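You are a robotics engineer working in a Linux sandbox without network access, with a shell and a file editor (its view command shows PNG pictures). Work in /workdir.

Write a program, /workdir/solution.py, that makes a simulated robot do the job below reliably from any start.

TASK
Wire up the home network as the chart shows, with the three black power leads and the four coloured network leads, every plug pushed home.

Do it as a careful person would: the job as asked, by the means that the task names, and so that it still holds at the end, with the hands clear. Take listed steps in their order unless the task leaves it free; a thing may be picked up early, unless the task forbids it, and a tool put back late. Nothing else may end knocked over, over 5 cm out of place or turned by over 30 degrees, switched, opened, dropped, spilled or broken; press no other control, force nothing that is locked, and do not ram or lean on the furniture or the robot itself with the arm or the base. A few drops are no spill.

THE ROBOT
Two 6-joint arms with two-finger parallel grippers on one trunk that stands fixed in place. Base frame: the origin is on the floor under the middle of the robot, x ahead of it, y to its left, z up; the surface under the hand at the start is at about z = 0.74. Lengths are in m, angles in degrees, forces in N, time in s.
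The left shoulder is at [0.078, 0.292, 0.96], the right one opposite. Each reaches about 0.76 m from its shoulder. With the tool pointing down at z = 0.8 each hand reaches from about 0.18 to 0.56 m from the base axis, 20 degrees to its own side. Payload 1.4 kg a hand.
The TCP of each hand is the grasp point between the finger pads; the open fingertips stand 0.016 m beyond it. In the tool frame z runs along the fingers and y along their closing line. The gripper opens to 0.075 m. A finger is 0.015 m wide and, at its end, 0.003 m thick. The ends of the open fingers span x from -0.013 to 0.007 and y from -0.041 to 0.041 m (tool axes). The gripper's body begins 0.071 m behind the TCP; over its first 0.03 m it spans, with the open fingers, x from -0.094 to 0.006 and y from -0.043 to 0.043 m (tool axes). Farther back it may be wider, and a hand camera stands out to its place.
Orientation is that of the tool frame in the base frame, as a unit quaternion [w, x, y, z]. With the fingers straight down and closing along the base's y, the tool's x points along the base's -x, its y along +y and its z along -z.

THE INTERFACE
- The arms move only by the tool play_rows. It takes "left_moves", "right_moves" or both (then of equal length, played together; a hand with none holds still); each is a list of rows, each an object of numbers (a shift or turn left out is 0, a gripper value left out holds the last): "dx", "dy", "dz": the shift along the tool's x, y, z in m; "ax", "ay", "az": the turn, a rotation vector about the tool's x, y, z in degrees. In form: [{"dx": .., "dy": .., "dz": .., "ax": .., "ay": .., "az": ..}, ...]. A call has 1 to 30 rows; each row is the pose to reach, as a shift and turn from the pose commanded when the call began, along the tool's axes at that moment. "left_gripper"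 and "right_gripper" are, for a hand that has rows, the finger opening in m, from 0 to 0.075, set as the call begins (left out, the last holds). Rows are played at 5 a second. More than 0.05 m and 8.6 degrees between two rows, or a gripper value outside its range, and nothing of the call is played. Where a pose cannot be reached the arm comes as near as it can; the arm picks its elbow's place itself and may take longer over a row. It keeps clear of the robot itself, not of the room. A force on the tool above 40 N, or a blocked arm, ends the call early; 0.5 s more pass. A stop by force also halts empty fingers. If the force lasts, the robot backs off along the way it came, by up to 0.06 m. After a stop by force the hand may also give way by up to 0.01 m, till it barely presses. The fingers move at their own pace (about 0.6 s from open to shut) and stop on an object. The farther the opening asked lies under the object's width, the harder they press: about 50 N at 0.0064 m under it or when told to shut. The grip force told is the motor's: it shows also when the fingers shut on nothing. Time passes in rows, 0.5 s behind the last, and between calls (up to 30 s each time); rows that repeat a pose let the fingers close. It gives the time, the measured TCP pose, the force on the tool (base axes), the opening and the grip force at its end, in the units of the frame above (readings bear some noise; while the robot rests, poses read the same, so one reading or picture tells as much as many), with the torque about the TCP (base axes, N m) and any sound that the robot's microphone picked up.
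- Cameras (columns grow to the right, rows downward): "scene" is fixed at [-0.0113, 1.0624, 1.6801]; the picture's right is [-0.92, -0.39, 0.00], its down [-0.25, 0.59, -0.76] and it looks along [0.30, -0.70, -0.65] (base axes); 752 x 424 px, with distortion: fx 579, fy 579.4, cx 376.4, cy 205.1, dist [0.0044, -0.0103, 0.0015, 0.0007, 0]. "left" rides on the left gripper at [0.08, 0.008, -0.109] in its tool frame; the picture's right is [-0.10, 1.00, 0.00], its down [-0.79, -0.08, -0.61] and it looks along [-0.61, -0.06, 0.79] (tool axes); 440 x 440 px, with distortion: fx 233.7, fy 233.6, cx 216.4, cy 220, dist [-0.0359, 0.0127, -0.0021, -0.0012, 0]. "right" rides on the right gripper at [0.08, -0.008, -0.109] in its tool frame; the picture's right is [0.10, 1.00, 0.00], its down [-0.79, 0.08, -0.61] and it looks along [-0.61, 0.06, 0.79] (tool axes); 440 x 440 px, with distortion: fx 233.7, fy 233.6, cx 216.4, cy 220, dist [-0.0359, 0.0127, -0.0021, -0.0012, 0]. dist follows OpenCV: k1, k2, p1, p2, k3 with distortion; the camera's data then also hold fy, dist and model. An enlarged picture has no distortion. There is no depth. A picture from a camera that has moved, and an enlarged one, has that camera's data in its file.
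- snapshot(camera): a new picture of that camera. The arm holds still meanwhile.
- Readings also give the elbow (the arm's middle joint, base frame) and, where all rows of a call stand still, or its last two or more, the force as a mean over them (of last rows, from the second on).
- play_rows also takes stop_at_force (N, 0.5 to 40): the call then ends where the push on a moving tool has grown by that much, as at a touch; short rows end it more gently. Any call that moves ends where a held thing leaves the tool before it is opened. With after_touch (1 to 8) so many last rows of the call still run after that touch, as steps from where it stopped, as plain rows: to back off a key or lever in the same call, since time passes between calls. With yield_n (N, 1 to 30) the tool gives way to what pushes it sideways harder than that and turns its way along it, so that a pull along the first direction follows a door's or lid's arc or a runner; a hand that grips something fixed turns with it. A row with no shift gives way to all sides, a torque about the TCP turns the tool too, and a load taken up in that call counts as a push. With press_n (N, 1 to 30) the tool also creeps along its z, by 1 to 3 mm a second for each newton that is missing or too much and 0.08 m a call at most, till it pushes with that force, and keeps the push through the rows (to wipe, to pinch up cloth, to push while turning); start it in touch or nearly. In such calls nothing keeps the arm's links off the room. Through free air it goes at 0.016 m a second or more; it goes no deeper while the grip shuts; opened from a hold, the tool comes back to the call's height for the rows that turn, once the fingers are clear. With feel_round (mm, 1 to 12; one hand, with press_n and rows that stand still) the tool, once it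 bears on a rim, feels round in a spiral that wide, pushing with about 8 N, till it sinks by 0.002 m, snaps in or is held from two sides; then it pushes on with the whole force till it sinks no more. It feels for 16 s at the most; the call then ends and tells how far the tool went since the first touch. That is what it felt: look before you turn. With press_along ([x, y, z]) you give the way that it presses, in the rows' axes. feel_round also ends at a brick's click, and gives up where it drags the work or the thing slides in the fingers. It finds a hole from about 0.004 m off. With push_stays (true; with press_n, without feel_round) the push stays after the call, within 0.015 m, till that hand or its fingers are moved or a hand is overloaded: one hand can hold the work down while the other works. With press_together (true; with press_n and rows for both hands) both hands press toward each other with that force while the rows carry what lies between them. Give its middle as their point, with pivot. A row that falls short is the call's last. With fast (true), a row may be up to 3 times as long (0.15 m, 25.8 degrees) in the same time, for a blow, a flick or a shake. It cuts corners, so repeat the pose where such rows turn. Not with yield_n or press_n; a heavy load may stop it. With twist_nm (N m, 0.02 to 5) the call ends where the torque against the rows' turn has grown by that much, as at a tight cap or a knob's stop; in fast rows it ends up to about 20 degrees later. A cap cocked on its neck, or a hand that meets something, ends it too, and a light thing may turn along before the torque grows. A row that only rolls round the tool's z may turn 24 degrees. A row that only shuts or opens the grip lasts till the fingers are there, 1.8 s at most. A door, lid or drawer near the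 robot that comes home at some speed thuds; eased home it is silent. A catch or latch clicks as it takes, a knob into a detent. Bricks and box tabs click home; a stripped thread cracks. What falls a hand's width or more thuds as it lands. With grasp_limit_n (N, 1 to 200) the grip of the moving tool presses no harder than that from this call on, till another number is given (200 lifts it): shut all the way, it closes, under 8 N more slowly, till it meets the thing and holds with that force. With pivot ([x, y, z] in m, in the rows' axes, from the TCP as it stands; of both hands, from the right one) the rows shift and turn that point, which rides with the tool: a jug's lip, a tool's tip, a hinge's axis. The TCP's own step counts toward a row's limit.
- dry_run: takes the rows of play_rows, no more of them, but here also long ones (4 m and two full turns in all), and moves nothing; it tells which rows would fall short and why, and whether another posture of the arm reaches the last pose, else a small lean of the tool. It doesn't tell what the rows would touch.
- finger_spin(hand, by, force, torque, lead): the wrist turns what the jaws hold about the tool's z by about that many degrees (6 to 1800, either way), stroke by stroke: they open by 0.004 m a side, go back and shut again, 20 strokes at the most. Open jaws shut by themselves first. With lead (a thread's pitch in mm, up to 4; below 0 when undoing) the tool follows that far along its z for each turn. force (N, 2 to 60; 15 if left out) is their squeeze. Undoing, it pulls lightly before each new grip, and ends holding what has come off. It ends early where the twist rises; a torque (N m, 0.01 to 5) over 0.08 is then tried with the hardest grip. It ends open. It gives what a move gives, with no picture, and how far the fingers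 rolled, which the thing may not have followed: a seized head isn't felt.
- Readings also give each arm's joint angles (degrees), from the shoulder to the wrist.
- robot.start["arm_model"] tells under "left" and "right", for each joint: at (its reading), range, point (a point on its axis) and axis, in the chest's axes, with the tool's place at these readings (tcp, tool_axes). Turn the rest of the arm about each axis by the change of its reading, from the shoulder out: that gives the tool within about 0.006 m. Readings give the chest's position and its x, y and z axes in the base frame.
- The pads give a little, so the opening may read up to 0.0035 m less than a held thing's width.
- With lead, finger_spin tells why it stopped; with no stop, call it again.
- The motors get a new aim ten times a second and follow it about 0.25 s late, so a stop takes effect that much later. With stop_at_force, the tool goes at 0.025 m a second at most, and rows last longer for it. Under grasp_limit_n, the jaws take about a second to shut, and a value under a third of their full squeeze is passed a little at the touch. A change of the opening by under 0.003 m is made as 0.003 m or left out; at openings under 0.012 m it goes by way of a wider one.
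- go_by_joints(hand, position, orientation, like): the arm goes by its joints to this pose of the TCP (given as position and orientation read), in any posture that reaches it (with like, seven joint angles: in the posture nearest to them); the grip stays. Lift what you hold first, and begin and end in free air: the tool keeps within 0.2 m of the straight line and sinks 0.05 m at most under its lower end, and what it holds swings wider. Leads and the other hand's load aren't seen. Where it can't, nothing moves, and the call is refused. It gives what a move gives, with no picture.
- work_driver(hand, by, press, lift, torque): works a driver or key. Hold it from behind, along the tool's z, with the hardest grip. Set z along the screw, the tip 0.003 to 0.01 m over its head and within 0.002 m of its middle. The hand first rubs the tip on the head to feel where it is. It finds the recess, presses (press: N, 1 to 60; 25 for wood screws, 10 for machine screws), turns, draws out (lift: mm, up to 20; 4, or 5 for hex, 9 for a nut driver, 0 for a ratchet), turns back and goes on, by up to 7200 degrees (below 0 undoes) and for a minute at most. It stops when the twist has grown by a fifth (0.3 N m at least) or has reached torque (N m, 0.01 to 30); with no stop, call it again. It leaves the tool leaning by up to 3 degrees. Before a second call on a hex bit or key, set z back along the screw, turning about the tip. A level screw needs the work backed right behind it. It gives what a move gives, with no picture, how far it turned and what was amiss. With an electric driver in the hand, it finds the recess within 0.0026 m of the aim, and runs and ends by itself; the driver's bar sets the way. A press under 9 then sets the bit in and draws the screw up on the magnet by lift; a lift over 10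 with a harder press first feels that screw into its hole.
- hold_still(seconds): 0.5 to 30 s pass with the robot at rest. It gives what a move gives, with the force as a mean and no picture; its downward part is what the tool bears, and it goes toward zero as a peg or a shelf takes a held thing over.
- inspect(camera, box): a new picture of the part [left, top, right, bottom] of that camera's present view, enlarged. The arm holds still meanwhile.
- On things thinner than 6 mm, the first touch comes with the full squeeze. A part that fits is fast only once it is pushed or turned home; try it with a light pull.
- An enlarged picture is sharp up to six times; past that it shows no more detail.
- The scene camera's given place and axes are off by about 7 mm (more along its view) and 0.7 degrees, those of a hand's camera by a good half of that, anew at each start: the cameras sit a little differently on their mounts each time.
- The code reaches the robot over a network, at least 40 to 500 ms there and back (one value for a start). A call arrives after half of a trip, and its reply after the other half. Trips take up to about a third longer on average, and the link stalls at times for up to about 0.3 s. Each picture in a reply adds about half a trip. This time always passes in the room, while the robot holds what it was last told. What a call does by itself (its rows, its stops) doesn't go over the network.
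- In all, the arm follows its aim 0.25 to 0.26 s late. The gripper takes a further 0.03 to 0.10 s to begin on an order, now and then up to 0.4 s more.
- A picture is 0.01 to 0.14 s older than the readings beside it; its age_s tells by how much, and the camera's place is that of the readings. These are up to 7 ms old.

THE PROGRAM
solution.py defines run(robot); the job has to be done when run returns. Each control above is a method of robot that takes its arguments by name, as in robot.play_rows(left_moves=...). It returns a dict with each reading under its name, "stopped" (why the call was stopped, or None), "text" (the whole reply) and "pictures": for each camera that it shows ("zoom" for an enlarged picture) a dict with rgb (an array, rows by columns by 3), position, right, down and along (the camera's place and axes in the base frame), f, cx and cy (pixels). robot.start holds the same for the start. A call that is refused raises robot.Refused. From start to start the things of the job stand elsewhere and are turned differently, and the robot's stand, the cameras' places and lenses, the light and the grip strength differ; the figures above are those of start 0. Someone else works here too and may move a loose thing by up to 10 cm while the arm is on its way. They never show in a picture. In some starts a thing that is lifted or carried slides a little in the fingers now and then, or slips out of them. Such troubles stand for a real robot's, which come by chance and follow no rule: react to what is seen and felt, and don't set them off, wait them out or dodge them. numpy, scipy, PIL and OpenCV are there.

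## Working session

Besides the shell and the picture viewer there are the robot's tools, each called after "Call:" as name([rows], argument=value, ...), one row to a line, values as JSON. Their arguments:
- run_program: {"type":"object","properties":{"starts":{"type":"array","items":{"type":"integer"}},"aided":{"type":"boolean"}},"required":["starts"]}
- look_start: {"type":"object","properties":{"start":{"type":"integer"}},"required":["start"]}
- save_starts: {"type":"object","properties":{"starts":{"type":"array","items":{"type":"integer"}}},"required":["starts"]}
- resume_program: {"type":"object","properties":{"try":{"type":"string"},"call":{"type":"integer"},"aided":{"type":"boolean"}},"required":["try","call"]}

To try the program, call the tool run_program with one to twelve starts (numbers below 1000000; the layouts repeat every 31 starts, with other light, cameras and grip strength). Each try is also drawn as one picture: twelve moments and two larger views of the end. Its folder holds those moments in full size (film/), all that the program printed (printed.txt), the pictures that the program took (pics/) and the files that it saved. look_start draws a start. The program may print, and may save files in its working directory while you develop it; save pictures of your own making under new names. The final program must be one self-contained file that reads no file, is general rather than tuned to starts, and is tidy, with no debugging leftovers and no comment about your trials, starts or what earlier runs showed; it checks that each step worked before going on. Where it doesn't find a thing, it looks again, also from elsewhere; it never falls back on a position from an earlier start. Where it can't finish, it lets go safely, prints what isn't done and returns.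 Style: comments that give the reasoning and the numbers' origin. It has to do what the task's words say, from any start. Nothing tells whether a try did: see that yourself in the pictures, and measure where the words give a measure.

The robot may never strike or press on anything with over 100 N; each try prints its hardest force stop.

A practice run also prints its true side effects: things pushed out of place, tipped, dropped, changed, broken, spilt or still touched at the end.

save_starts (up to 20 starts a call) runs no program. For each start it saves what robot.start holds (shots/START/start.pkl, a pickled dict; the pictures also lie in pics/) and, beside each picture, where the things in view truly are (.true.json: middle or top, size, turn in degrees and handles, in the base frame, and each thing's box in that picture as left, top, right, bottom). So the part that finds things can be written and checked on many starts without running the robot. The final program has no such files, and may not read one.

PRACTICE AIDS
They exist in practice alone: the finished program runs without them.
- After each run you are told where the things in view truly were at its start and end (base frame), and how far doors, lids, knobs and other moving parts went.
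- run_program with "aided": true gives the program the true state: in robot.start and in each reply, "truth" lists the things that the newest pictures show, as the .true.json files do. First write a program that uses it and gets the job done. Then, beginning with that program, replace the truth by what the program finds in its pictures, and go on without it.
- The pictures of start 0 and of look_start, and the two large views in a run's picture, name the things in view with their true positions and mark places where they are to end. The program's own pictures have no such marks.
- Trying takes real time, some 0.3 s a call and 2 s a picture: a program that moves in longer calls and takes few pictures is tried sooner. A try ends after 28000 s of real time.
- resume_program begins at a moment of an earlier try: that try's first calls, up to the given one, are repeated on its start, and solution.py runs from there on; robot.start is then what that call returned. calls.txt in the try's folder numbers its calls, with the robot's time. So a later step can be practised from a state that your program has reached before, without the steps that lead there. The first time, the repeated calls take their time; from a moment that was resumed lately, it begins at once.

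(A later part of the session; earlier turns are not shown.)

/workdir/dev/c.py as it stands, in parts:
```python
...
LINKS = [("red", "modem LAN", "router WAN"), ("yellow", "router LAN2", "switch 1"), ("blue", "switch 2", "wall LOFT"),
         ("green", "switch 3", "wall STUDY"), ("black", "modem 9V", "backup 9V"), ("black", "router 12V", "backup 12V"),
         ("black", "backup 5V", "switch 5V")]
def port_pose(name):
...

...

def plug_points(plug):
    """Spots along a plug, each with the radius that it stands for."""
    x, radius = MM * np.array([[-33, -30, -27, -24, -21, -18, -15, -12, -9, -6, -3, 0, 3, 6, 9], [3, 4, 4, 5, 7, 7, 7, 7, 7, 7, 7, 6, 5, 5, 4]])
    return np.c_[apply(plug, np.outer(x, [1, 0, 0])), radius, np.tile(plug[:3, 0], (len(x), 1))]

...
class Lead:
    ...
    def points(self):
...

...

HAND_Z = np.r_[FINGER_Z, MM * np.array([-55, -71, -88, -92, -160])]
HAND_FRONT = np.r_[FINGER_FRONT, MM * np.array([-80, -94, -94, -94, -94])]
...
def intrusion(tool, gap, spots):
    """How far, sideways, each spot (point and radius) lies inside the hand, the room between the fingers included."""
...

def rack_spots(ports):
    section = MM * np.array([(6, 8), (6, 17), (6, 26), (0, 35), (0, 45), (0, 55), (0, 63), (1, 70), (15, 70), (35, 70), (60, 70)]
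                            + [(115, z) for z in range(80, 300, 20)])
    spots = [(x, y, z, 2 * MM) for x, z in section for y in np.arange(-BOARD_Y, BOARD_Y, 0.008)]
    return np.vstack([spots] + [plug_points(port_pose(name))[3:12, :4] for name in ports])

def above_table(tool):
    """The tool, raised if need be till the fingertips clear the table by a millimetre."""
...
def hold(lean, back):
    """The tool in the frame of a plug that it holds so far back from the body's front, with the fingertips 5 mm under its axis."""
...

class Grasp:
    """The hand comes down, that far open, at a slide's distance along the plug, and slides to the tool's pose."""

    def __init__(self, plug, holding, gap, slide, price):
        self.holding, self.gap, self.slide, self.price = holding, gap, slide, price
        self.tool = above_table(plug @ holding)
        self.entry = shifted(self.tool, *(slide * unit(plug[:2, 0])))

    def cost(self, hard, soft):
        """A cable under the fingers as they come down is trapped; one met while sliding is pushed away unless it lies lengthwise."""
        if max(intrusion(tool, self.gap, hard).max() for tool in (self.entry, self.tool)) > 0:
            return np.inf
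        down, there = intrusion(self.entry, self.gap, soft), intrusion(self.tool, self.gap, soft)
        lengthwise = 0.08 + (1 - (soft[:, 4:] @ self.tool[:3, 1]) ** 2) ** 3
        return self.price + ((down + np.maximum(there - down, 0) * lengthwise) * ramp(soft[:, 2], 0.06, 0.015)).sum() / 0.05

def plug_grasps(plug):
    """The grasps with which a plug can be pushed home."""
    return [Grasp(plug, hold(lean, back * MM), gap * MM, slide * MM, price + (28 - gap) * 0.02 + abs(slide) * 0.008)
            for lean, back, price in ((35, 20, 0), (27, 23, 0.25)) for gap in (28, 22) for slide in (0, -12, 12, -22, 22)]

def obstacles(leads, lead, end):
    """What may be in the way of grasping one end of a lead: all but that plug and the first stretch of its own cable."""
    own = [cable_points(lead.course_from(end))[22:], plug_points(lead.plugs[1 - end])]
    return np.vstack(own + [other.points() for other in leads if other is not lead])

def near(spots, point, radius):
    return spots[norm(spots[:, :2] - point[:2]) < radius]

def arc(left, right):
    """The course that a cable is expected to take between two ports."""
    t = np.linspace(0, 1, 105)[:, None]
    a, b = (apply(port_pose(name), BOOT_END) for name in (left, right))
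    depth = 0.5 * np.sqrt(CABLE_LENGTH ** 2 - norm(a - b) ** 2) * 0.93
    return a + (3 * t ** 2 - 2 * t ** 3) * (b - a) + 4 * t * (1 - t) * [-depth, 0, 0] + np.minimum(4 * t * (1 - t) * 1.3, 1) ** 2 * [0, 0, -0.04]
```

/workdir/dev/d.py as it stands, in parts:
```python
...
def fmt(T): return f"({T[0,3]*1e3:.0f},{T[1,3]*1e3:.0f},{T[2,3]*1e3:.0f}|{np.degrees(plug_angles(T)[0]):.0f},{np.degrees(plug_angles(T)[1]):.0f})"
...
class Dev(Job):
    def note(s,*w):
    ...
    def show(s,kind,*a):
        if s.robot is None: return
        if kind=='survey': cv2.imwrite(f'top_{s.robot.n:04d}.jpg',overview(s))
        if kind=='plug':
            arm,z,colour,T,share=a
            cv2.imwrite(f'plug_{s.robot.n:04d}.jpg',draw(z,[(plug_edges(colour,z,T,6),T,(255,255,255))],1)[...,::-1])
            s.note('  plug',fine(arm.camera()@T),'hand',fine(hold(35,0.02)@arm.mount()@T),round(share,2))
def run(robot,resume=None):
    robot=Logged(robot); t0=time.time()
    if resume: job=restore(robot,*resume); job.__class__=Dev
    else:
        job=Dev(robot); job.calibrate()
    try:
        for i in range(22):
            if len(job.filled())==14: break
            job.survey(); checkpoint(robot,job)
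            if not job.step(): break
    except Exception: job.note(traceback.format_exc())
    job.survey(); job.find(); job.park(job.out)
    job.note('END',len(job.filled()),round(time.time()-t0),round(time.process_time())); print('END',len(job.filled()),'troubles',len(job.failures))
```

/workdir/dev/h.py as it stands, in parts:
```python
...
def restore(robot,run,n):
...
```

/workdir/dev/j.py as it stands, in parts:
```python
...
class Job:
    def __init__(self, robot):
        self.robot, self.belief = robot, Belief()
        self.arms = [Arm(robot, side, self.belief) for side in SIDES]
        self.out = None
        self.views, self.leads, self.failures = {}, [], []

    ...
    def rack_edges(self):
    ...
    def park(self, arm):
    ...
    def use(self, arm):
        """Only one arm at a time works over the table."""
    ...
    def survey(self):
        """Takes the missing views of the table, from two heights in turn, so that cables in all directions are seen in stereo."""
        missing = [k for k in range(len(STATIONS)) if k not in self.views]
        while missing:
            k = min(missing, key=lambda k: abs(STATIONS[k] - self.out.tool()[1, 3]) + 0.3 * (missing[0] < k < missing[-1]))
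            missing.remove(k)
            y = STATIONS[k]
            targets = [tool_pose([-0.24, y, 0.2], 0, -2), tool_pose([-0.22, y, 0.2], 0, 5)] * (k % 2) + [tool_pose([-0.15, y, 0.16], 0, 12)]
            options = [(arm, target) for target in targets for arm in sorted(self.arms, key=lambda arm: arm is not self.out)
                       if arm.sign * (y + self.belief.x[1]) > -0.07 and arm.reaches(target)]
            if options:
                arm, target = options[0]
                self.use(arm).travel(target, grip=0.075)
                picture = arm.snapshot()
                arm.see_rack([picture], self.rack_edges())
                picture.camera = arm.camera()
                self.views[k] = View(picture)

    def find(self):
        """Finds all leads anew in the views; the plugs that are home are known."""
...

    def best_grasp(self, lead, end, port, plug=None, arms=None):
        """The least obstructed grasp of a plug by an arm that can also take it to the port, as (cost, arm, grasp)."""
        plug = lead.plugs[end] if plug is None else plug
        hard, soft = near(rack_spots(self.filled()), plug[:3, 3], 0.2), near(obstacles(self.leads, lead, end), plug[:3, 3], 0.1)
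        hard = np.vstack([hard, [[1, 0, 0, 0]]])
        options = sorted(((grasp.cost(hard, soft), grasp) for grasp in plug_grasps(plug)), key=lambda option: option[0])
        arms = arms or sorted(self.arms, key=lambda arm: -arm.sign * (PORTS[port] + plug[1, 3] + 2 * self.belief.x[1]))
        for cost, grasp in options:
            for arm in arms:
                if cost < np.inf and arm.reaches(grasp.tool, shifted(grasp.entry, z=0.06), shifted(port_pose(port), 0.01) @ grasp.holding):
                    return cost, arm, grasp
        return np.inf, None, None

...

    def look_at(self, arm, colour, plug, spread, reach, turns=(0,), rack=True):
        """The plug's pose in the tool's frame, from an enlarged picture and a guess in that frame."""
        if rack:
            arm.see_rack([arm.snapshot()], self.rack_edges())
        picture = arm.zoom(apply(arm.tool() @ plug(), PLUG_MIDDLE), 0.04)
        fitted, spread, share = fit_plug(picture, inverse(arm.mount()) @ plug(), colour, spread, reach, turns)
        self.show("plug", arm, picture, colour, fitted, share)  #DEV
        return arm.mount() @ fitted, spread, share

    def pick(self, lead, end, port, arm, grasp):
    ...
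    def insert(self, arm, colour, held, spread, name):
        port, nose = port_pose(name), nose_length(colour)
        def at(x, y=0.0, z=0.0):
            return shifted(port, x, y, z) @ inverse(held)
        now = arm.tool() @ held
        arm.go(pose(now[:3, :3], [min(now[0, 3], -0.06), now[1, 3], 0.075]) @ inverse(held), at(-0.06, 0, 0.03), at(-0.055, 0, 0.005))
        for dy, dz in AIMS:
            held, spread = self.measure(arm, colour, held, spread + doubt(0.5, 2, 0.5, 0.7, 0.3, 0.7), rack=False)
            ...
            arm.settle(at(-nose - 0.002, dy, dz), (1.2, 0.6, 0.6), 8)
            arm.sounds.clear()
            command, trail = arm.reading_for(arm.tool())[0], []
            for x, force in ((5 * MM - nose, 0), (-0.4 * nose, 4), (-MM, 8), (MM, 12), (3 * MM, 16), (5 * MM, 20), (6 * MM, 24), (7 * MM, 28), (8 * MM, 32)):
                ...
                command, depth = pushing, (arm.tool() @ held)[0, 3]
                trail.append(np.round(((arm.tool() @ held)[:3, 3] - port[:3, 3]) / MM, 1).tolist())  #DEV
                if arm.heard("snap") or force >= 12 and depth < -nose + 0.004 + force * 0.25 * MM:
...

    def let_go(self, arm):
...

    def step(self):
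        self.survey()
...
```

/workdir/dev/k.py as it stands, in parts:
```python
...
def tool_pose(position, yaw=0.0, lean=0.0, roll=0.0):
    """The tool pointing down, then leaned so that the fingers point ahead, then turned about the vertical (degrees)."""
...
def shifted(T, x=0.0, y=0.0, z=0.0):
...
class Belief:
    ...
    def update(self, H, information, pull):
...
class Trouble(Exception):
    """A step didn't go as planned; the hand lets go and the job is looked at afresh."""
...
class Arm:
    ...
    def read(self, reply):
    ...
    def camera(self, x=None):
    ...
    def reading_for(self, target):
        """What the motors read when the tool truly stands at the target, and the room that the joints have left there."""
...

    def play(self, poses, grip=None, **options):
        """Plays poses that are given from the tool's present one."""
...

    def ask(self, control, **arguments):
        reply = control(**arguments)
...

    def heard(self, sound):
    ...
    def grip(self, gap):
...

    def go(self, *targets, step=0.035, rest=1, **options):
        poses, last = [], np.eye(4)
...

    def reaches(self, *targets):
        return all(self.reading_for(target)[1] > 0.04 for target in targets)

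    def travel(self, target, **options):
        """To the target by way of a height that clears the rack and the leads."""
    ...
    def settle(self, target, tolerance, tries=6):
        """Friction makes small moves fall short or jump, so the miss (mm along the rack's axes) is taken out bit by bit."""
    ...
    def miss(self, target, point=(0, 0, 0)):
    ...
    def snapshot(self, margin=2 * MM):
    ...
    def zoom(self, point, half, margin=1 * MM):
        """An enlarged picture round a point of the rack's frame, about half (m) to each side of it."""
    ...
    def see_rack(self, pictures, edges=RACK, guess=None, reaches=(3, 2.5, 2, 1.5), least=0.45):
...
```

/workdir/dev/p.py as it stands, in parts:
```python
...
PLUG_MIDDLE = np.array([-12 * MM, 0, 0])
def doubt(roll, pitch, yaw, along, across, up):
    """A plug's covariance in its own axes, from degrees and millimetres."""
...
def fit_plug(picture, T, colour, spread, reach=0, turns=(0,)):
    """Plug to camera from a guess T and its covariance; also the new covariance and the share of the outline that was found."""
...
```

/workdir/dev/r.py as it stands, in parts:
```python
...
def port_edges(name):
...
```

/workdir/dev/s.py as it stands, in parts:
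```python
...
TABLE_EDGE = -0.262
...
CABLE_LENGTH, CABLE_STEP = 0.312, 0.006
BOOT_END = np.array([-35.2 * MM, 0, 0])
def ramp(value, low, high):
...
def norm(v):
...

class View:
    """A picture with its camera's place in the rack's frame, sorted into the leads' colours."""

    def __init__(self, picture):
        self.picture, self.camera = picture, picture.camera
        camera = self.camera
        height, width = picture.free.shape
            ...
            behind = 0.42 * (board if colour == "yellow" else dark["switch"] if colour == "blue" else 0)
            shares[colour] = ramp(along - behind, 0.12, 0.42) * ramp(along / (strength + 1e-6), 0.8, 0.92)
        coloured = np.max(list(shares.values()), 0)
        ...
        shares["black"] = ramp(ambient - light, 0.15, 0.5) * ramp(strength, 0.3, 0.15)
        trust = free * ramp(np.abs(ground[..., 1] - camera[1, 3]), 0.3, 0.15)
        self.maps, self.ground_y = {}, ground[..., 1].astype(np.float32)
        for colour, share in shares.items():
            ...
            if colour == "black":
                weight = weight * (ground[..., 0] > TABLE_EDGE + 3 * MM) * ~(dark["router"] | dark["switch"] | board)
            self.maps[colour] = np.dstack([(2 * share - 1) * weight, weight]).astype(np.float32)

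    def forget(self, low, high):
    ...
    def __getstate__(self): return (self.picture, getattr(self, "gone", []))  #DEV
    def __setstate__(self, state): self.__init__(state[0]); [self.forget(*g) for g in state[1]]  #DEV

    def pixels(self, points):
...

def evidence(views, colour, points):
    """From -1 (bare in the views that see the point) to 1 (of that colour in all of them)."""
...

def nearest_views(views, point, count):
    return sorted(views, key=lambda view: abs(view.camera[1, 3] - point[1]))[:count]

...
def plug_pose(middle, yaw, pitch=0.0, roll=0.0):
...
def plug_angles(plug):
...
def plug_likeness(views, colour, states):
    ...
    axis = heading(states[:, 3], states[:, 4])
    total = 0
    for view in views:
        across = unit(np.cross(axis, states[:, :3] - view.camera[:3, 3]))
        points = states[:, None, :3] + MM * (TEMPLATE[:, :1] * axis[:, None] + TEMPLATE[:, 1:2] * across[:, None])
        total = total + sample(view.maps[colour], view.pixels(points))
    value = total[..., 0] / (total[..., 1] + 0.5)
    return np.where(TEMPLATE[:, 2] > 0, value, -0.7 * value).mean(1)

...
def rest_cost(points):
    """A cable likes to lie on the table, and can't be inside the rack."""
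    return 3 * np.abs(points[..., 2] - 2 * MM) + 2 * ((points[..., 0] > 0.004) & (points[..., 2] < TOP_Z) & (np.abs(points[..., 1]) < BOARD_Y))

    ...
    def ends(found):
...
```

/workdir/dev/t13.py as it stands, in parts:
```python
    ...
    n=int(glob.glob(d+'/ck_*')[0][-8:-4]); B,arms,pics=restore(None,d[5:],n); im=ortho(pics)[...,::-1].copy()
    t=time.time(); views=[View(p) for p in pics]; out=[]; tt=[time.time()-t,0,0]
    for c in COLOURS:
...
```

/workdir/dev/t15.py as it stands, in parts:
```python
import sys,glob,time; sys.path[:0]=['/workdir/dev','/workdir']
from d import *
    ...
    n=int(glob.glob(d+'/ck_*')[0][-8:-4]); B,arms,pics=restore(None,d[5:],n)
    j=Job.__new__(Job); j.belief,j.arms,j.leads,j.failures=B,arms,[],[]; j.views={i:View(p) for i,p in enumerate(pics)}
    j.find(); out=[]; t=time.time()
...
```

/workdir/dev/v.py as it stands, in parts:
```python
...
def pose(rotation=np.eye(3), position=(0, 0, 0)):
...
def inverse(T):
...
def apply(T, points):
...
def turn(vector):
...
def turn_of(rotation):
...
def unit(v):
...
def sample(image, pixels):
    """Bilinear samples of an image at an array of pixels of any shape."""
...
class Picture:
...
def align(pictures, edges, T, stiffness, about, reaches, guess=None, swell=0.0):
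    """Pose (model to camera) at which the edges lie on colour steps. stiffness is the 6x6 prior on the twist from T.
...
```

View /workdir/tmp/a.png

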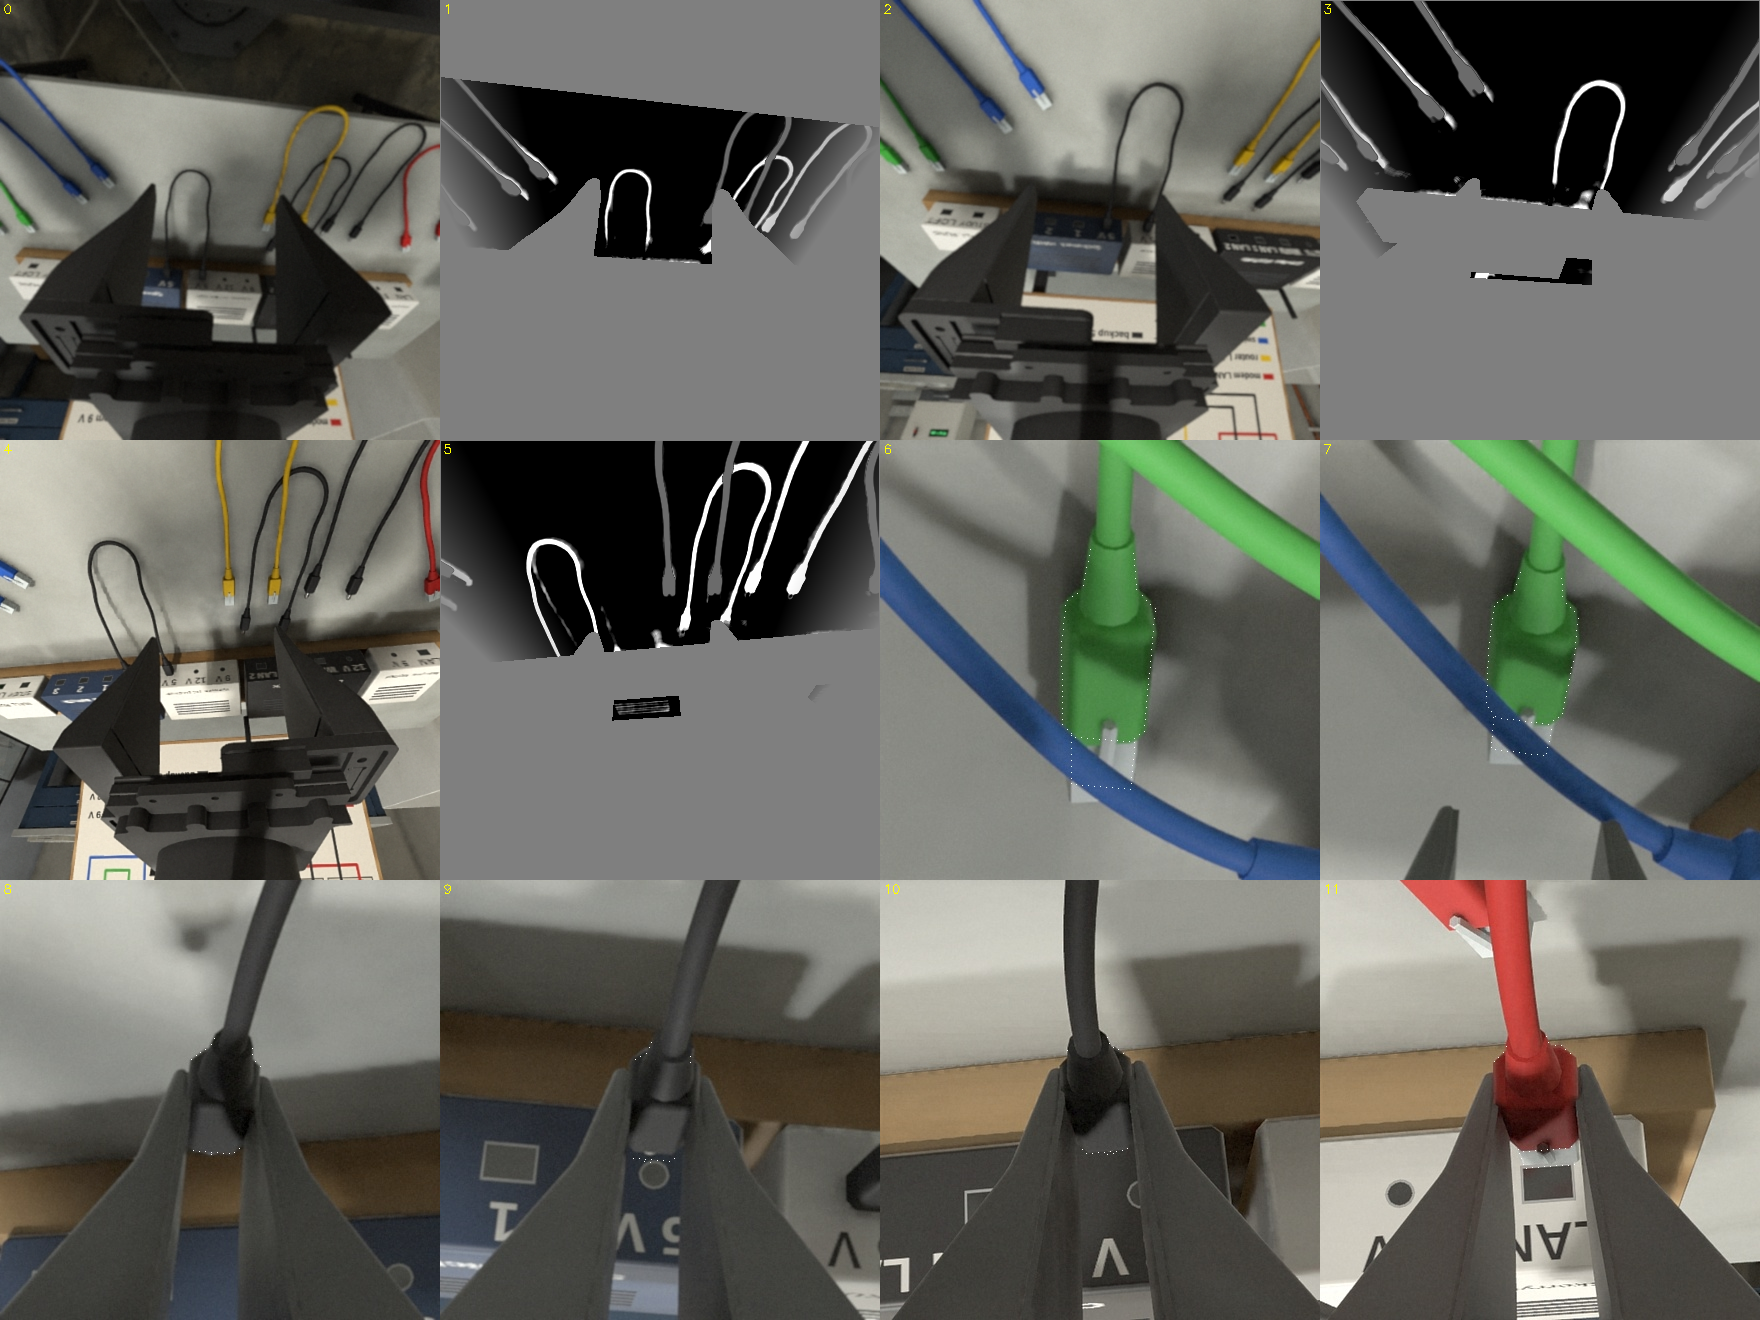

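```bash
cd /workdir; python - <<'EOF'
def sub(path,*pairs):
    s=open(path).read()
    for a,b in zip(pairs[::2],pairs[1::2]):
        assert s.count(a)==1,(path,a,s.count(a))
        s=s.replace(a,b)
    open(path,'w').write(s)
def between(path,a,b,new):
    s=open(path).read(); i=s.index(a); j=s.index(b,i) if b else len(s); open(path,'w').write(s[:i]+new+s[j:])
open('dev/ed.py','w').write('''def sub(path,*pairs):
    s=open(path).read()
    for a,b in zip(pairs[::2],pairs[1::2]):
        assert s.count(a)==1,(path,a,s.count(a))
        s=s.replace(a,b)
    open(path,'w').write(s)
def between(path,a,b,new):
    s=open(path).read(); i=s.index(a); j=s.index(b,i) if b else len(s); open(path,'w').write(s[:i]+new+s[j:])
''')
between('dev/k.py','    def play(self','    def ask(','''    def play(self, goals, step=0.035, grip=None):
        """Passes through poses that are given from the tool's present one, in rows of at most step and 7.5 degrees."""
        poses = [np.eye(4)]
        for goal in goals:
            last = poses[-1]
            rotation, shift = turn_of(last[:3, :3].T @ goal[:3, :3]), goal[:3, 3] - last[:3, 3]
            count = int(max(np.linalg.norm(shift) / step, np.linalg.norm(rotation) / 0.13)) + 1
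            poses += [pose(last[:3, :3] @ turn(rotation * k / count), last[:3, 3] + shift * k / count) for k in range(1, count + 1)]
        for first in range(0, len(poses) - 1, 30):
            moves = [inverse(poses[first]) @ T for T in poses[first + 1:first + 31]]
            rows = [dict(zip(("dx", "dy", "dz", "ax", "ay", "az"), map(float, np.r_[T[:3, 3], np.degrees(turn_of(T[:3, :3]))]))) for T in moves]
            fingers = {} if grip is None else {self.side + "_gripper": float(grip)}
            reply = self.ask(self.robot.play_rows, **{self.side + "_moves": rows}, **fingers)
            self.read(reply)
            if reply["stopped"]:
                raise Trouble(reply["stopped"])

''')
between('dev/k.py','    def go(self','    def reaches','''    def go(self, *targets, **options):
        goals = [inverse(self.reading) @ self.reading_for(target)[0] for target in targets]
        self.play(goals + goals[-1:], **options)

''')
sub('dev/s.py',
'''        self.picture, self.camera = picture, picture.camera
''','''        self.camera = picture.camera
        self.picture = Light(picture)  #DEV
''',
'''class View:
''','''class Light(Picture):  #DEV
    def __init__(self, p): self.__dict__.update(p.__getstate__())  #DEV
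    def sees(self, pixels): return sample(self.free, pixels) > 0  #DEV
    def __setstate__(self, state): self.__dict__.update(state)  #DEV
    def full(self):  #DEV
        p = Picture.__new__(Picture); p.__setstate__(dict(self.__dict__)); return p  #DEV
CHROMA = {"red": 0.9, "yellow": 1.0, "green": 0.52, "blue": 0.7}

class View:
''',
'shares[colour] = ramp(along - behind, 0.12, 0.42)','shares[colour] = ramp((along - behind) / CHROMA[colour], 0.15, 0.52)',
'''weight = weight * (ground[..., 0] > TABLE_EDGE + 3 * MM) * ~(dark["router"] | dark["switch"] | board)
            self.maps[colour] = np.dstack([(2 * share - 1) * weight, weight]).astype(np.float32)''',
'''weight = weight * (ground[..., 0] > TABLE_EDGE + 3 * MM) * ~(dark["router"] | dark["switch"] | board) * (1 - 0.65 * shade * (1 - share))
            self.maps[colour] = (255 * np.dstack([share * weight, weight])).astype(np.uint8)''',
'''        trust = free''','''        shade = ramp(np.percentile(light[table], 70) - light, 0.35, 0.7) if table.any() else 0
        trust = free''',
'self.__init__(state[0]);','self.__init__(state[0].full() if isinstance(state[0], Light) else state[0]);',
'ground[..., 1].astype(np.float32)','ground[..., 1].astype(np.float16)')
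between('dev/s.py','def evidence(','def nearest_views','''def vote(samples):
    """From -1 (bare in the views that see a point) to 1 (of that colour in all of them).
    One view alone says nothing about depth, so the strongest yes counts only in part."""
    yes, weight = np.moveaxis(np.sum(samples, 0, dtype=np.float32), -1, 0) / 255
    strongest = np.max([values[..., 0] for values in samples], 0) * np.float32(0.7 / 255)
    return (2 * yes - weight - strongest) / (weight - strongest + 0.35)

def evidence(views, colour, points):
    return vote([sample(view.maps[colour], view.pixels(points)) for view in views])

''')
sub('dev/s.py','''    total = 0
    for view in views:
        across''','''    samples = []
    for view in views:
        across''','''        total = total + sample(view.maps[colour], view.pixels(points))
    value = total[..., 0] / (total[..., 1] + 0.5)
''','''        samples.append(sample(view.maps[colour], view.pixels(points)))
    value = vote(samples)
''','''    return 3 * np.abs(points[..., 2] - 2 * MM) + 2 *''','''    return 2 * np.abs(points[..., 2] - 2 * MM) + (points[..., 2] / 0.13) ** 2 + 2 *''')

between('dev/c.py','def plug_points','HAND_Z =','''# A spot of an obstacle is a row: point, radius, direction, and how bad it is to meet it.
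def plug_spots(plug):
    x, radius = MM * np.array([[-33, -30, -27, -24, -21, -18, -15, -12, -9, -6, -3, 0, 3, 6, 9], [3, 4, 4, 5, 7, 7, 7, 7, 7, 7, 7, 6, 5, 5, 4]])
    return np.c_[apply(plug, np.outer(x, [1, 0, 0])), radius, np.tile(plug[:3, 0], (len(x), 1)), np.ones(len(x))]

def cable_spots(course, anchored):
    """Close to a plug that is home a cable has no slack: pressing on it there pulls the plug out."""
    run = np.linspace(0, CABLE_LENGTH, len(course))
    firmness = 1 + anchored[0] * (0.06 / (run + 0.015)) ** 2 + anchored[1] * (0.06 / (run[::-1] + 0.015)) ** 2
    return np.c_[course, np.full(len(course), 2.3 * MM), unit(np.gradient(course, axis=0)), firmness]

class Lead:
    """Two plugs' poses, the ports that they are in (None if loose), and the cable's course from the first to the second."""

    def __init__(self, colour, plugs, ports, course):
        self.colour, self.plugs, self.ports, self.course = colour, list(plugs), list(ports), course

    def spots(self, end=0):
        """From the nose of the plug at that end to the other's, about 3 mm apart."""
        cable = cable_spots(self.course, [port is not None for port in self.ports])
        return np.vstack([plug_spots(self.plugs[0])[::-1], cable, plug_spots(self.plugs[1])])[::-1 if end else 1]

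    def span(self):
        y = self.spots()[:, 1]
        return y.min(), y.max()

''')
between('dev/c.py','class Grasp:',None,'''class Grasp:
    """The hand comes down, that far open, at a slide's distance along the plug or cable, and slides to the tool's pose."""

    def __init__(self, frame, holding, gap, slide, price):
        self.holding, self.gap, self.slide, self.price = holding, gap, slide, price
        self.tool = above_table(frame @ holding)
        self.entry = shifted(self.tool, *(slide * unit(frame[:2, 0])))

    def cost(self, hard, soft):
        """A cable under the fingers as they come down is trapped; one met while sliding is pushed away unless it lies lengthwise.
        A cable straight across both fingers costs about 2."""
        if any(intrusion(tool, self.gap, hard).any() for tool in (self.entry, self.tool)):
            return np.inf
        down, there = intrusion(self.entry, self.gap, soft), intrusion(self.tool, self.gap, soft)
        lengthwise = 0.08 + (1 - (soft[:, 4:7] @ self.tool[:3, 1]) ** 2) ** 3
        # The wide parts higher up only brush a cable aside.
        weight = soft[:, 7] * (0.15 + 0.85 * ramp(apply(inverse(self.tool), soft[:, :3])[:, 2], -0.05, -0.015))
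        return self.price + ((down + np.maximum(there - down, 0) * lengthwise) * weight).sum() / 0.05

def plug_grasps(plug):
    """The grasps with which a plug can be pushed home."""
    return [Grasp(plug, hold(lean, back * MM), gap * MM, slide * MM, price + (28 - gap) * 0.02 + abs(slide) * 0.008)
            for lean, back, price in ((35, 20, 0), (27, 23, 0.25)) for gap in (28, 22) for slide in (0, -12, 12, -22, 22)]

def pinch(lean, reverse):
    """The tool in the frame of a bit of cable that it takes between the very fingertips, which end 5 mm under it."""
    tool = hold(lean, 0)
    return pose(turn([0, 0, np.pi * reverse])) @ shifted(tool, -FINGER_Z[0] * np.sin(np.radians(lean)))

def near(spots, point, radius):
    return spots[norm(spots[:, :2] - point[:2]) < radius]

def arc(left, right):
    """The course that a cable is expected to take between two ports: a parabola of the cable's length that sags by 0.3 of its depth."""
    t = np.linspace(0, 1, 105)[:, None]
    a, b = (apply(port_pose(name), BOOT_END) for name in (left, right))
    depth = 0.45 * np.sqrt(CABLE_LENGTH ** 2 - norm(a - b) ** 2)
    return a + (3 * t ** 2 - 2 * t ** 3) * (b - a) - 4 * t * (1 - t) * depth * np.array([1, 0, 0.3])
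''')
sub('dev/c.py','plug_points(port_pose(name))[3:12, :4]','plug_spots(port_pose(name))[:12, :4]')

sub('dev/j.py','''[tool_pose([-0.24, y, 0.2], 0, -2), tool_pose([-0.22, y, 0.2], 0, 5)] * (k % 2) + [tool_pose([-0.15, y, 0.16], 0, 12)]''',
'''[tool_pose([-0.22, y, 0.21], 0, 5), tool_pose([-0.22, y, 0.2], 0, 10)] * (k % 2) + [tool_pose([-0.12, y, 0.17], 0, 22)]''',
'self.views, self.leads, self.failures = {}, [], []','self.views, self.leads, self.failures, self.shifts = {}, [], [], 0')
between('dev/j.py','    def best_grasp','    def look_at','''    def obstacles(self, lead, end, first, last):
        """All leads' spots but a stretch of one lead, counted from one of its ends."""
        return np.vstack([np.delete(lead.spots(end), slice(max(first, 0), last), 0)] + [other.spots() for other in self.leads if other is not lead])

    def carriers(self, grasp, port, arms=None):
        """The arms that can both take a plug so and push it into the port, the nearer one first."""
        arms = arms or sorted(self.arms, key=lambda arm: -arm.sign * (PORTS[port] + grasp.tool[1, 3] + 2 * self.belief.x[1]))
        return (arm for arm in arms if arm.reaches(grasp.tool, shifted(grasp.entry, z=0.09), shifted(port_pose(port), 0.01) @ grasp.holding))

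    def best_grasp(self, lead, end, port, plug=None, arms=None):
        """The least obstructed grasp of a plug by an arm that can also take it to the port, as (cost, arm, grasp)."""
        plug = lead.plugs[end] if plug is None else plug
        hard, soft = near(rack_spots(self.filled()), plug[:3, 3], 0.2), near(self.obstacles(lead, end, 0, 37), plug[:3, 3], 0.12)
        for cost, grasp in sorted(((grasp.cost(hard, soft), grasp) for grasp in plug_grasps(plug)), key=lambda option: option[0]):
            for arm in self.carriers(grasp, port, arms) if cost < np.inf else ():
                return cost + self.penalty(grasp), arm, grasp
        return np.inf, None, None

    def penalty(self, grasp):
        """What has failed before at the same place is tried again only if nothing else offers."""
        return 0.5 * sum(norm(grasp.tool[:2, 3] - place[:2]) < 0.012 for place in self.failures)

    def best_shift(self, lead, end, port):
        """The best way to take a plug by its cable to a place where it can be grasped, as (cost, arm, pinch, poses to pass)."""
        hard, spots = rack_spots(self.filled()), lead.spots(end)
        others = self.obstacles(lead, end, 0, len(spots) - 45 * any(lead.ports))
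        anchor = apply(lead.plugs[1 - end], BOOT_END)
        middle = apply(lead.plugs[end], PLUG_MIDDLE)
        places = []
        for x in np.arange(-0.17, -0.04, 0.02):
            for y in np.clip(middle[1], -0.35, 0.35) + np.arange(-0.16, 0.17, 0.02):
                for yaw in (-0.45, 0, 0.45):
                    plug = plug_pose(np.array([x, y, 6 * MM]), yaw)
                    grasp, around = Grasp(plug, hold(35, 0.02), 0.028, 0, 0), near(others, plug[:3, 3], 0.1)
                    room = norm(plug_spots(plug)[:, None, :2] - around[:, :2]).min(0) - around[:, 3]
                    bend = norm(plug[:2, 0] - unit(apply(plug, BOOT_END)[:2] - anchor[:2] + [0.2, 0]))
                    cost = (grasp.cost(near(hard, plug[:3, 3], 0.15), around) + 0.06 * ramp(room, 0.024, 0.008).sum() + 0.5 * bend ** 2
                            + 1.5 * abs(y - PORTS[port]) + 1.5 * norm(plug[:2, 3] - middle[:2]) + self.penalty(grasp))
                    places.append((cost, plug, grasp))
        places = [place for place in sorted(places, key=lambda place: place[0])[:60] if any(self.carriers(place[2], port))]
        pinches = []
        for index in range(18, 66, 3):
            along = unit(spots[index - 3, :3] - spots[index + 3, :3])
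            frame = pose(turn([0, 0, np.arctan2(along[1], along[0])]), spots[index, :3] - [0, 0, 2 * MM])
            around = near(self.obstacles(lead, end, index - 18, index + 18), frame[:3, 3], 0.12)
            for lean, reverse in ((0, False), (14, False), (0, True), (14, True)):
                grasp = Grasp(frame, pinch(lean, reverse), 0.018, 0, 0.012 * (index - 18) + 0.01 * lean + 2 * along[2] ** 2)
                pinches.append((grasp.cost(near(hard, frame[:3, 3], 0.2), around) + self.penalty(grasp), index, frame, grasp))
        best = (np.inf, None, None, None)
        for pinch_cost, index, frame, grasp in sorted(pinches, key=lambda option: option[0]):
            arms = [arm for arm in self.arms if arm.reaches(grasp.tool, shifted(grasp.tool, z=0.09))] if pinch_cost < best[0] else []
            for place_cost, plug, _ in places if arms else ():
                # Lifted, the stretch before the pinch straightens; the stretch behind it must still reach round to the other plug.
                spot = plug @ pose(position=[0.009 - 0.003 * index, 0, 0])
                if pinch_cost + place_cost >= best[0] or spot[0, 3] < TABLE_EDGE + 0.03:
                    continue
                if any(lead.ports) and norm(spot[:3, 3] - anchor) + 0.06 > CABLE_LENGTH - 0.003 * (index - 15):
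                    continue
                down = Grasp(spot, grasp.holding, 0.014, 0, 0)
                cost = pinch_cost + place_cost + 0.3 * down.cost(near(hard, spot[:3, 3], 0.2), near(others, spot[:3, 3], 0.12))
                back = shifted(grasp.tool, *(-0.015 * frame[:2, 0]), 0.012)
                path = [back, shifted(back, z=0.065 - frame[2, 3]), shifted(down.tool, *(0.015 * spot[:2, 0]), 0.075), shifted(down.tool, z=0.02), down.tool]
                for arm in arms:
                    if cost < best[0] and arm.reaches(*path):
                        best = (cost, arm, grasp, path)
        return best

    def choose(self):
        """The next plug and its port. A lead that is half in comes first; else the first step of the cheapest order of the rest."""
        filled = self.filled()
        for lead in self.leads:
            if any(lead.ports) and not all(lead.ports):
                end = lead.ports.index(None)
                link = next(link for link in LINKS if lead.ports[1 - end] in link)
                return lead, end, next(port for port in link[1:] if port not in filled)
        leads = [lead for lead in self.leads if not any(lead.ports)]
        links = [link for link in LINKS if link[1] not in filled and link[2] not in filled]
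        arcs = [cable_spots(arc(*link[1:]), (True, True)) for link in links]
        finished = np.vstack([np.zeros((0, 8))] + [lead.spots() for lead in self.leads if all(lead.ports)])
        def hindrances(lead, plug):
            """How much the finished leads, each loose one and each link to come are in the way of a plug."""
            grasps = plug_grasps(plug)[:3]
            return np.array([min(2, min(grasp.cost(finished[:0], near(spots, plug[:3, 3], 0.12)) for grasp in grasps))
                             for spots in [finished] + [finished[:0] if other is lead else other.spots() for other in leads] + arcs])
        steps = []
        for i, lead in enumerate(leads):
            for end, (plug, other) in enumerate((lead.plugs, lead.plugs[::-1])):
                side = 1 if apply(inverse(plug), other[:3, 3])[1] < 0 else -1
                first, stays = hindrances(lead, plug), hindrances(lead, other)
                for j, link in enumerate(links):
                    if link[0] == lead.colour:
                        # The second plug mostly stays and swings round, or is pushed to beside the first.
                        port = link[1] if side > 0 else link[2]
                        away = side * (PORTS[port] - other[1, 3]) - 0.054
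                        follows = hindrances(lead, plug_pose(np.array([-0.045, PORTS[port] - side * (0.054 + 0.8 * max(away, -0.03)), 6 * MM]), 0))
                        swing = (max(away - 0.02, 0) / 0.13) ** 2 + (max(-away - 0.02, 0) / 0.08) ** 2
                        now = min(self.best_grasp(lead, end, port)[0], 2.5)
                        steps.append((i, j, end, port, min(swing, 2), now, first, 0.6 * stays + 0.4 * follows))
        @lru_cache(None)
        def cheapest(done_leads, done_links):
            best = (0 if len(done_leads) == len(leads) else np.inf, None)
            present = np.r_[1, [i not in done_leads for i in range(len(leads))], [j in done_links for j in range(len(links))]]
            for i, j, end, port, swing, now, first, second in steps:
                if i not in done_leads and j not in done_links:
                    cost = swing + (0.8 * first @ present + 0.2 * now if done_leads else now) + second @ present
                    cost += 0.95 * cheapest(done_leads | {i}, done_links | {j})[0]
                    best = min(best, (cost, (leads[i], end, port)), key=lambda option: option[0])
            return best
        return cheapest(frozenset(), frozenset())[1]

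''')
between('dev/j.py','    def step(self)',None,'''    def shift(self, arm, grasp, path):
        self.use(arm).travel(shifted(grasp.tool, z=0.05), grip=grasp.gap)
        arm.see_rack([arm.snapshot()], self.rack_edges())
        arm.go(shifted(grasp.tool, z=0.015))
        arm.settle(shifted(grasp.tool, z=0.015), (2, 2, 3), 3)
        arm.go(grasp.tool, step=0.008)
        arm.settle(shifted(grasp.tool, z=-0.7 * MM), (2, 2, 0.7), 3)
        arm.grip(0)
        arm.grip(0)
        self.note("pinched", arm.gap, np.round(arm.miss(grasp.tool)[3:] / MM, 1), arm.force)  #DEV
        if not 1.2 * MM < arm.gap < 5.5 * MM:
            raise Trouble("the fingers didn't shut on the cable")
        arm.go(*path[:3], step=0.015)
        self.show("hand", arm)  #DEV
        arm.go(*path[3:], step=0.012)
        self.note("laid", arm.gap)  #DEV

    def check_ports(self, names):
        """Looks whether these plugs are still home."""
        for name in sorted(names, key=lambda name: PORTS[name] * -self.out.sign):
            lead = next(lead for lead in self.leads if name in lead.ports)
            arm, port = self.arms[int(PORTS[name] + self.belief.x[1] < 0)], port_pose(name)
            self.use(arm).travel(tool_pose([-0.05, PORTS[name], 0.14], 0, 25), grip=0.075)
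            arm.see_rack([arm.snapshot()], self.rack_edges())
            picture, T = arm.zoom(apply(port, PLUG_MIDDLE), 0.04), inverse(arm.camera())
            fitted, _, share = fit_plug(picture, T @ port, lead.colour, doubt(1, 1, 1, 3, 0.7, 0.5), 4 * MM)
            empty = align([picture], port_edges(name), T, np.diag([1e6] * 3 + [3e5] * 3), apply(T, port[:3, 3]), [5, 3])[2]
            self.show("plug", arm, picture, lead.colour, fitted, share)  #DEV
            self.note("port", name, np.round((inverse(T @ port) @ fitted)[:3, 3] / MM, 1), round(share, 2), "empty", round(empty, 2))  #DEV
            if empty > 0.75 and share < 0.5:
                lead.ports[lead.ports.index(name)] = None
                self.forget(*np.add(lead.span(), (-0.1, 0.1)))

    def disturb(self, lead, y):
        """A lead is about to be taken towards y; the loose ones that it may drag along have to be looked at again, too."""
        low, high = lead.span()
        low, high = min(low, y - 0.06), max(high, y + 0.06)
        spans = [(low, high)] + [(a, b) for a, b in (other.span() for other in self.leads if not all(other.ports)) if a < high and b > low]
        self.forget(min(a for a, _ in spans) - 0.02, max(b for _, b in spans) + 0.02)

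    def step(self):
        self.survey()
        self.find()
        lead, end, port = self.choose()
        cost, arm, grasp = self.best_grasp(lead, end, port)
        self.note("PLAN", lead.colour, port, arm and arm.side, round(cost, 2), lead.plugs[end], "other", lead.plugs[1 - end])  #DEV
        path = None
        if cost > 0.6 + 0.4 * self.shifts:
            shift = self.best_shift(lead, end, port)
            self.note("shift", round(shift[0], 2), *([shift[1].side, np.round(shift[2].tool[:3, 3] / MM), round(shift[2].price, 2), np.round(shift[3][-1][:3, 3] / MM)] if shift[1] else []))  #DEV
            if shift[0] < cost + 0.5:
                cost, arm, grasp, path = shift
        if grasp is None:
            return False
        self.disturb(lead, path[-1][1, 3] if path else PORTS[port])
        try:
            if path:
                self.shifts += 1
                self.shift(arm, grasp, path)
            else:
                held, spread = self.pick(lead, end, port, arm, grasp)
                self.insert(arm, lead.colour, held, spread, port)
                lead.plugs[end], lead.ports[end], self.shifts = port_pose(port), port, 0
        except Trouble as trouble:
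            self.note("TROUBLE", trouble)  #DEV
            self.failures.append(grasp.tool[:3, 3])
        self.let_go(arm)
        if any(arm.heard("pop") for arm in self.arms):
            self.note("POP")  #DEV
            for arm in self.arms:
                arm.sounds.clear()
            self.check_ports(self.filled())
        return True
''')
sub('dev/j.py','''            arm.sounds.clear()
            command, trail''','''            arm.sounds = [sound for sound in arm.sounds if "snap" not in sound]
            command, trail''',
'''trail.append(np.round(((arm.tool() @ held)[:3, 3] - port[:3, 3]) / MM, 1).tolist())  #DEV''','''trail.append(np.round(((arm.tool() @ held)[:3, 3] - port[:3, 3]) / MM, 1).tolist()); self.show("push", arm, name, force, inverse(port) @ arm.tool() @ held)  #DEV''')
sub('dev/d.py',"        if kind=='plug':","""        if kind=='push':
            arm,name,force,T=a; open('push.txt','a').write(repr((s.robot.n,arm.side,name,force,np.round(T[:3,3]*1e3,2).tolist(),np.round(np.degrees(plug_angles(T)),2).tolist(),arm.reply.get(arm.side+'_mean force'),arm.reply.get(arm.side+'_ft_torque'),np.round(s.belief.x[:2],3).tolist(),arm.heard('snap')))+'\\n')
        if kind=='hand': a[0].snapshot()
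        if kind=='plug':""","range(22)","range(30)","    job.survey(); job.find(); job.park(job.out)","    job.survey(); job.find(); job.check_ports(job.filled()); job.park(job.out)")
sub('dev/d.py',"print('END',len(job.filled()),'troubles',len(job.failures))","t=open('notes.txt').read(); print('END',len(job.filled()),*[f'{k} {t.count(k)}' for k in ('TROUBLE','POP','pinched','failed','Traceback')])")
EOF
sed -i 's/views=\[View(p) for p in pics\]/views=[View(p) for p in pics]/' dev/t13.py; python dev/t13.py | grep -E "runs|black|green" | cut -c1-200; sed -i 's/j.belief,j.arms,j.leads,j.failures=B,arms,\[\],\[\]/j.belief,j.arms,j.leads,j.failures=B,arms,[],[]/' dev/t15.py; python dev/t15.py
cat > dev/t17.py <<'EOF'
import sys,glob,time; sys.path[:0]=['/workdir/dev','/workdir']
from d import *
job=restore(None,sys.argv[1],int(sys.argv[2])); job.find(); l,e,port=job.choose(); t=time.time(); print(l.colour,port,fmt(l.plugs[e]),job.best_grasp(l,e,port)[0])
c,a,g,path=job.best_shift(l,e,port); print(c,a.side,g.price,[ (np.round(T[:3,3]*1e3),np.round(T[:2,1],1)) for T in [g.tool]+path],time.time()-t)
EOF
python dev/t17.py 016_start1 278
```

```text
runs/015_start1 [0.5 2.5 3.1] 
  green 0.78 0.74 0.59 0.56 0.35 [((1.58), 0, 1, 313)] m0.34
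  black 0.80 0.78 0.78 0.78 0.78 0.64 0.63 0.63 0.62 0.61 0.60 0.51 [((1.65), 2, 4, 315), ((1.6), 0, 1, 314), ((1.55), 3, 7, 312)] m0.65
runs/015_start12 [0.4 2.6 3.1] 
  green 0.78 0.74 0.60 0.58 0.35 [((1.62), 0, 1, 315)] m0.38
  black 0.80 0.80 0.78 0.74 0.74 0.72 0.68 0.65 0.63 0.63 0.62 0.61 [((1.67), 1, 2, 311), ((1.62), 3, 4, 311), ((1.5), 0, 5, 317)] m0.09
runs/015_start18 [0.5 2.1 3.3] 
  green 0.75 0.75 0.56 0.56 0.54 [((1.5), 0, 1, 322)] m0.23
  black 0.80 0.79 0.78 0.78 0.75 0.74 0.64 0.63 0.63 0.62 0.58 0.57 [((1.65), 1, 2, 315), ((1.59), 4, 5, 311), ((1.35), 0, 3, 310)] m0.68
runs/015_start23 [0.5 2.4 3.1] 
  green 0.78 0.75 0.60 0.58 0.35 [((1.57), 0, 1, 315)] m0.35
  black 0.80 0.79 0.78 0.75 0.74 0.66 0.64 0.63 0.60 0.57 0.57 0.50 [((1.68), 0, 2, 316), ((1.54), 4, 8, 313), ((1.51), 1, 3, 311)] m0.32
runs/015_start26 [0.5 2.6 3.3] 
  green 0.78 0.78 0.62 0.59 0.38 [((1.67), 0, 1, 313)] m0.35
  black 0.80 0.79 0.78 0.78 0.77 0.76 0.65 0.64 0.63 0.62 0.62 0.60 [((1.65), 3, 5, 316), ((1.6), 0, 1, 315), ((1.57), 2, 4, 311)] m0.65
runs/015_start29 [0.5 2.4 3.2] 
  green 0.79 0.77 0.60 0.59 0.38 [((1.61), 0, 1, 311)] m0.44
  black 0.80 0.79 0.78 0.78 0.75 0.74 0.64 0.63 0.63 0.61 0.60 0.59 [((1.66), 1, 4, 319), ((1.58), 3, 5, 319), ((1.39), 0, 2, 310)] m0.46
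runs/015_start6 [0.5 2.4 3.2] 
  green 0.78 0.76 0.59 0.59 0.39 [((1.63), 0, 1, 313)] m0.39
  black 0.80 0.79 0.79 0.78 0.78 0.76 0.68 0.64 0.63 0.63 0.59 0.57 [((1.58), 1, 5, 314), ((1.58), 2, 4, 314), ((1.28), 0, 3, 311)] m0.26
runs/015_start9 [0.5 2.1 3. ] 
  green 0.80 0.78 0.58 0.57 0.48 [((1.6), 0, 1, 315)] m0.26
  black 0.78 0.78 0.76 0.71 0.66 0.65 0.62 0.61 0.59 0.57 0.57 0.52 [((1.62), 2, 3, 314), ((1.6), 1, 5, 312), ((1.5), 0, 4, 314)] m0.39
start1 bla-69>-41:0.0 bla202>212:0.0 red351>313:0.0 bla69>35:0.0 gre-324>-212:0.0 yel106>90:0.5 blu-185>-174:0.0 1.9
start12 bla68>35:0.0 blu-264>-313:0.0 yel7>90:0.0 bla-148>-98:0.1 bla164>212:0.0 red292>172:0.0 gre-360>-271:0.0 2.2
start18 blu-182>-174:0.0 bla-42>-98:0.0 bla230>212:0.0 red345>313:0.0 bla61>35:0.0 yel104>90:0.6 gre-323>-212:0.0 2.3
start23 blu-193>-174:0.0 gre-322>-212:0.7 bla-97>-41:0.0 yel42>90:0.0 bla183>212:0.0 bla217>273:0.0 red291>172:0.0 2.5
start26 blu-171>-174:0.0 bla87>35:0.0 yel4>90:0.0 bla223>212:0.1 red213>313:0.0 bla-132>-98:0.4 gre-262>-212:0.0 2.3
start29 blu-167>-174:0.0 gre-316>-271:0.9 bla67>35:0.0 yel0>90:0.0 bla-45>-41:0.0 bla228>212:0.0 red274>313:0.0 4.3
start6 blu-198>-174:0.0 yel37>90:0.0 bla-46>-98:0.0 bla245>212:0.0 red349>313:0.0 bla145>273:0.0 gre-326>-212:2.0 3.6
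start9 bla229>212:0.0 red360>313:0.0 bla78>35:0.0 gre-308>-212:0.0 yel-12>90:0.0 bla-163>-98:0.0 blu-195>-313:0.0 4.4
green switch 3 (-54,-334,9|-79,7) 8.943287048348653
0.5130163088009346 right 0.31747072182953 [(array([-105., -231.,   22.]), array([0.9, 0.5])), (array([-112., -218.,   34.]), array([0.9, 0.5])), (array([-112., -218.,   89.]), array([0.9, 0.5])), (array([-171., -261.,   93.]), array([-0.4,  0.9])), (array([-185., -268.,   38.]), array([-0.4,  0.9])), (array([-185., -268.,   18.]), array([-0.4,  0.9]))] 0.9803426265716553
```

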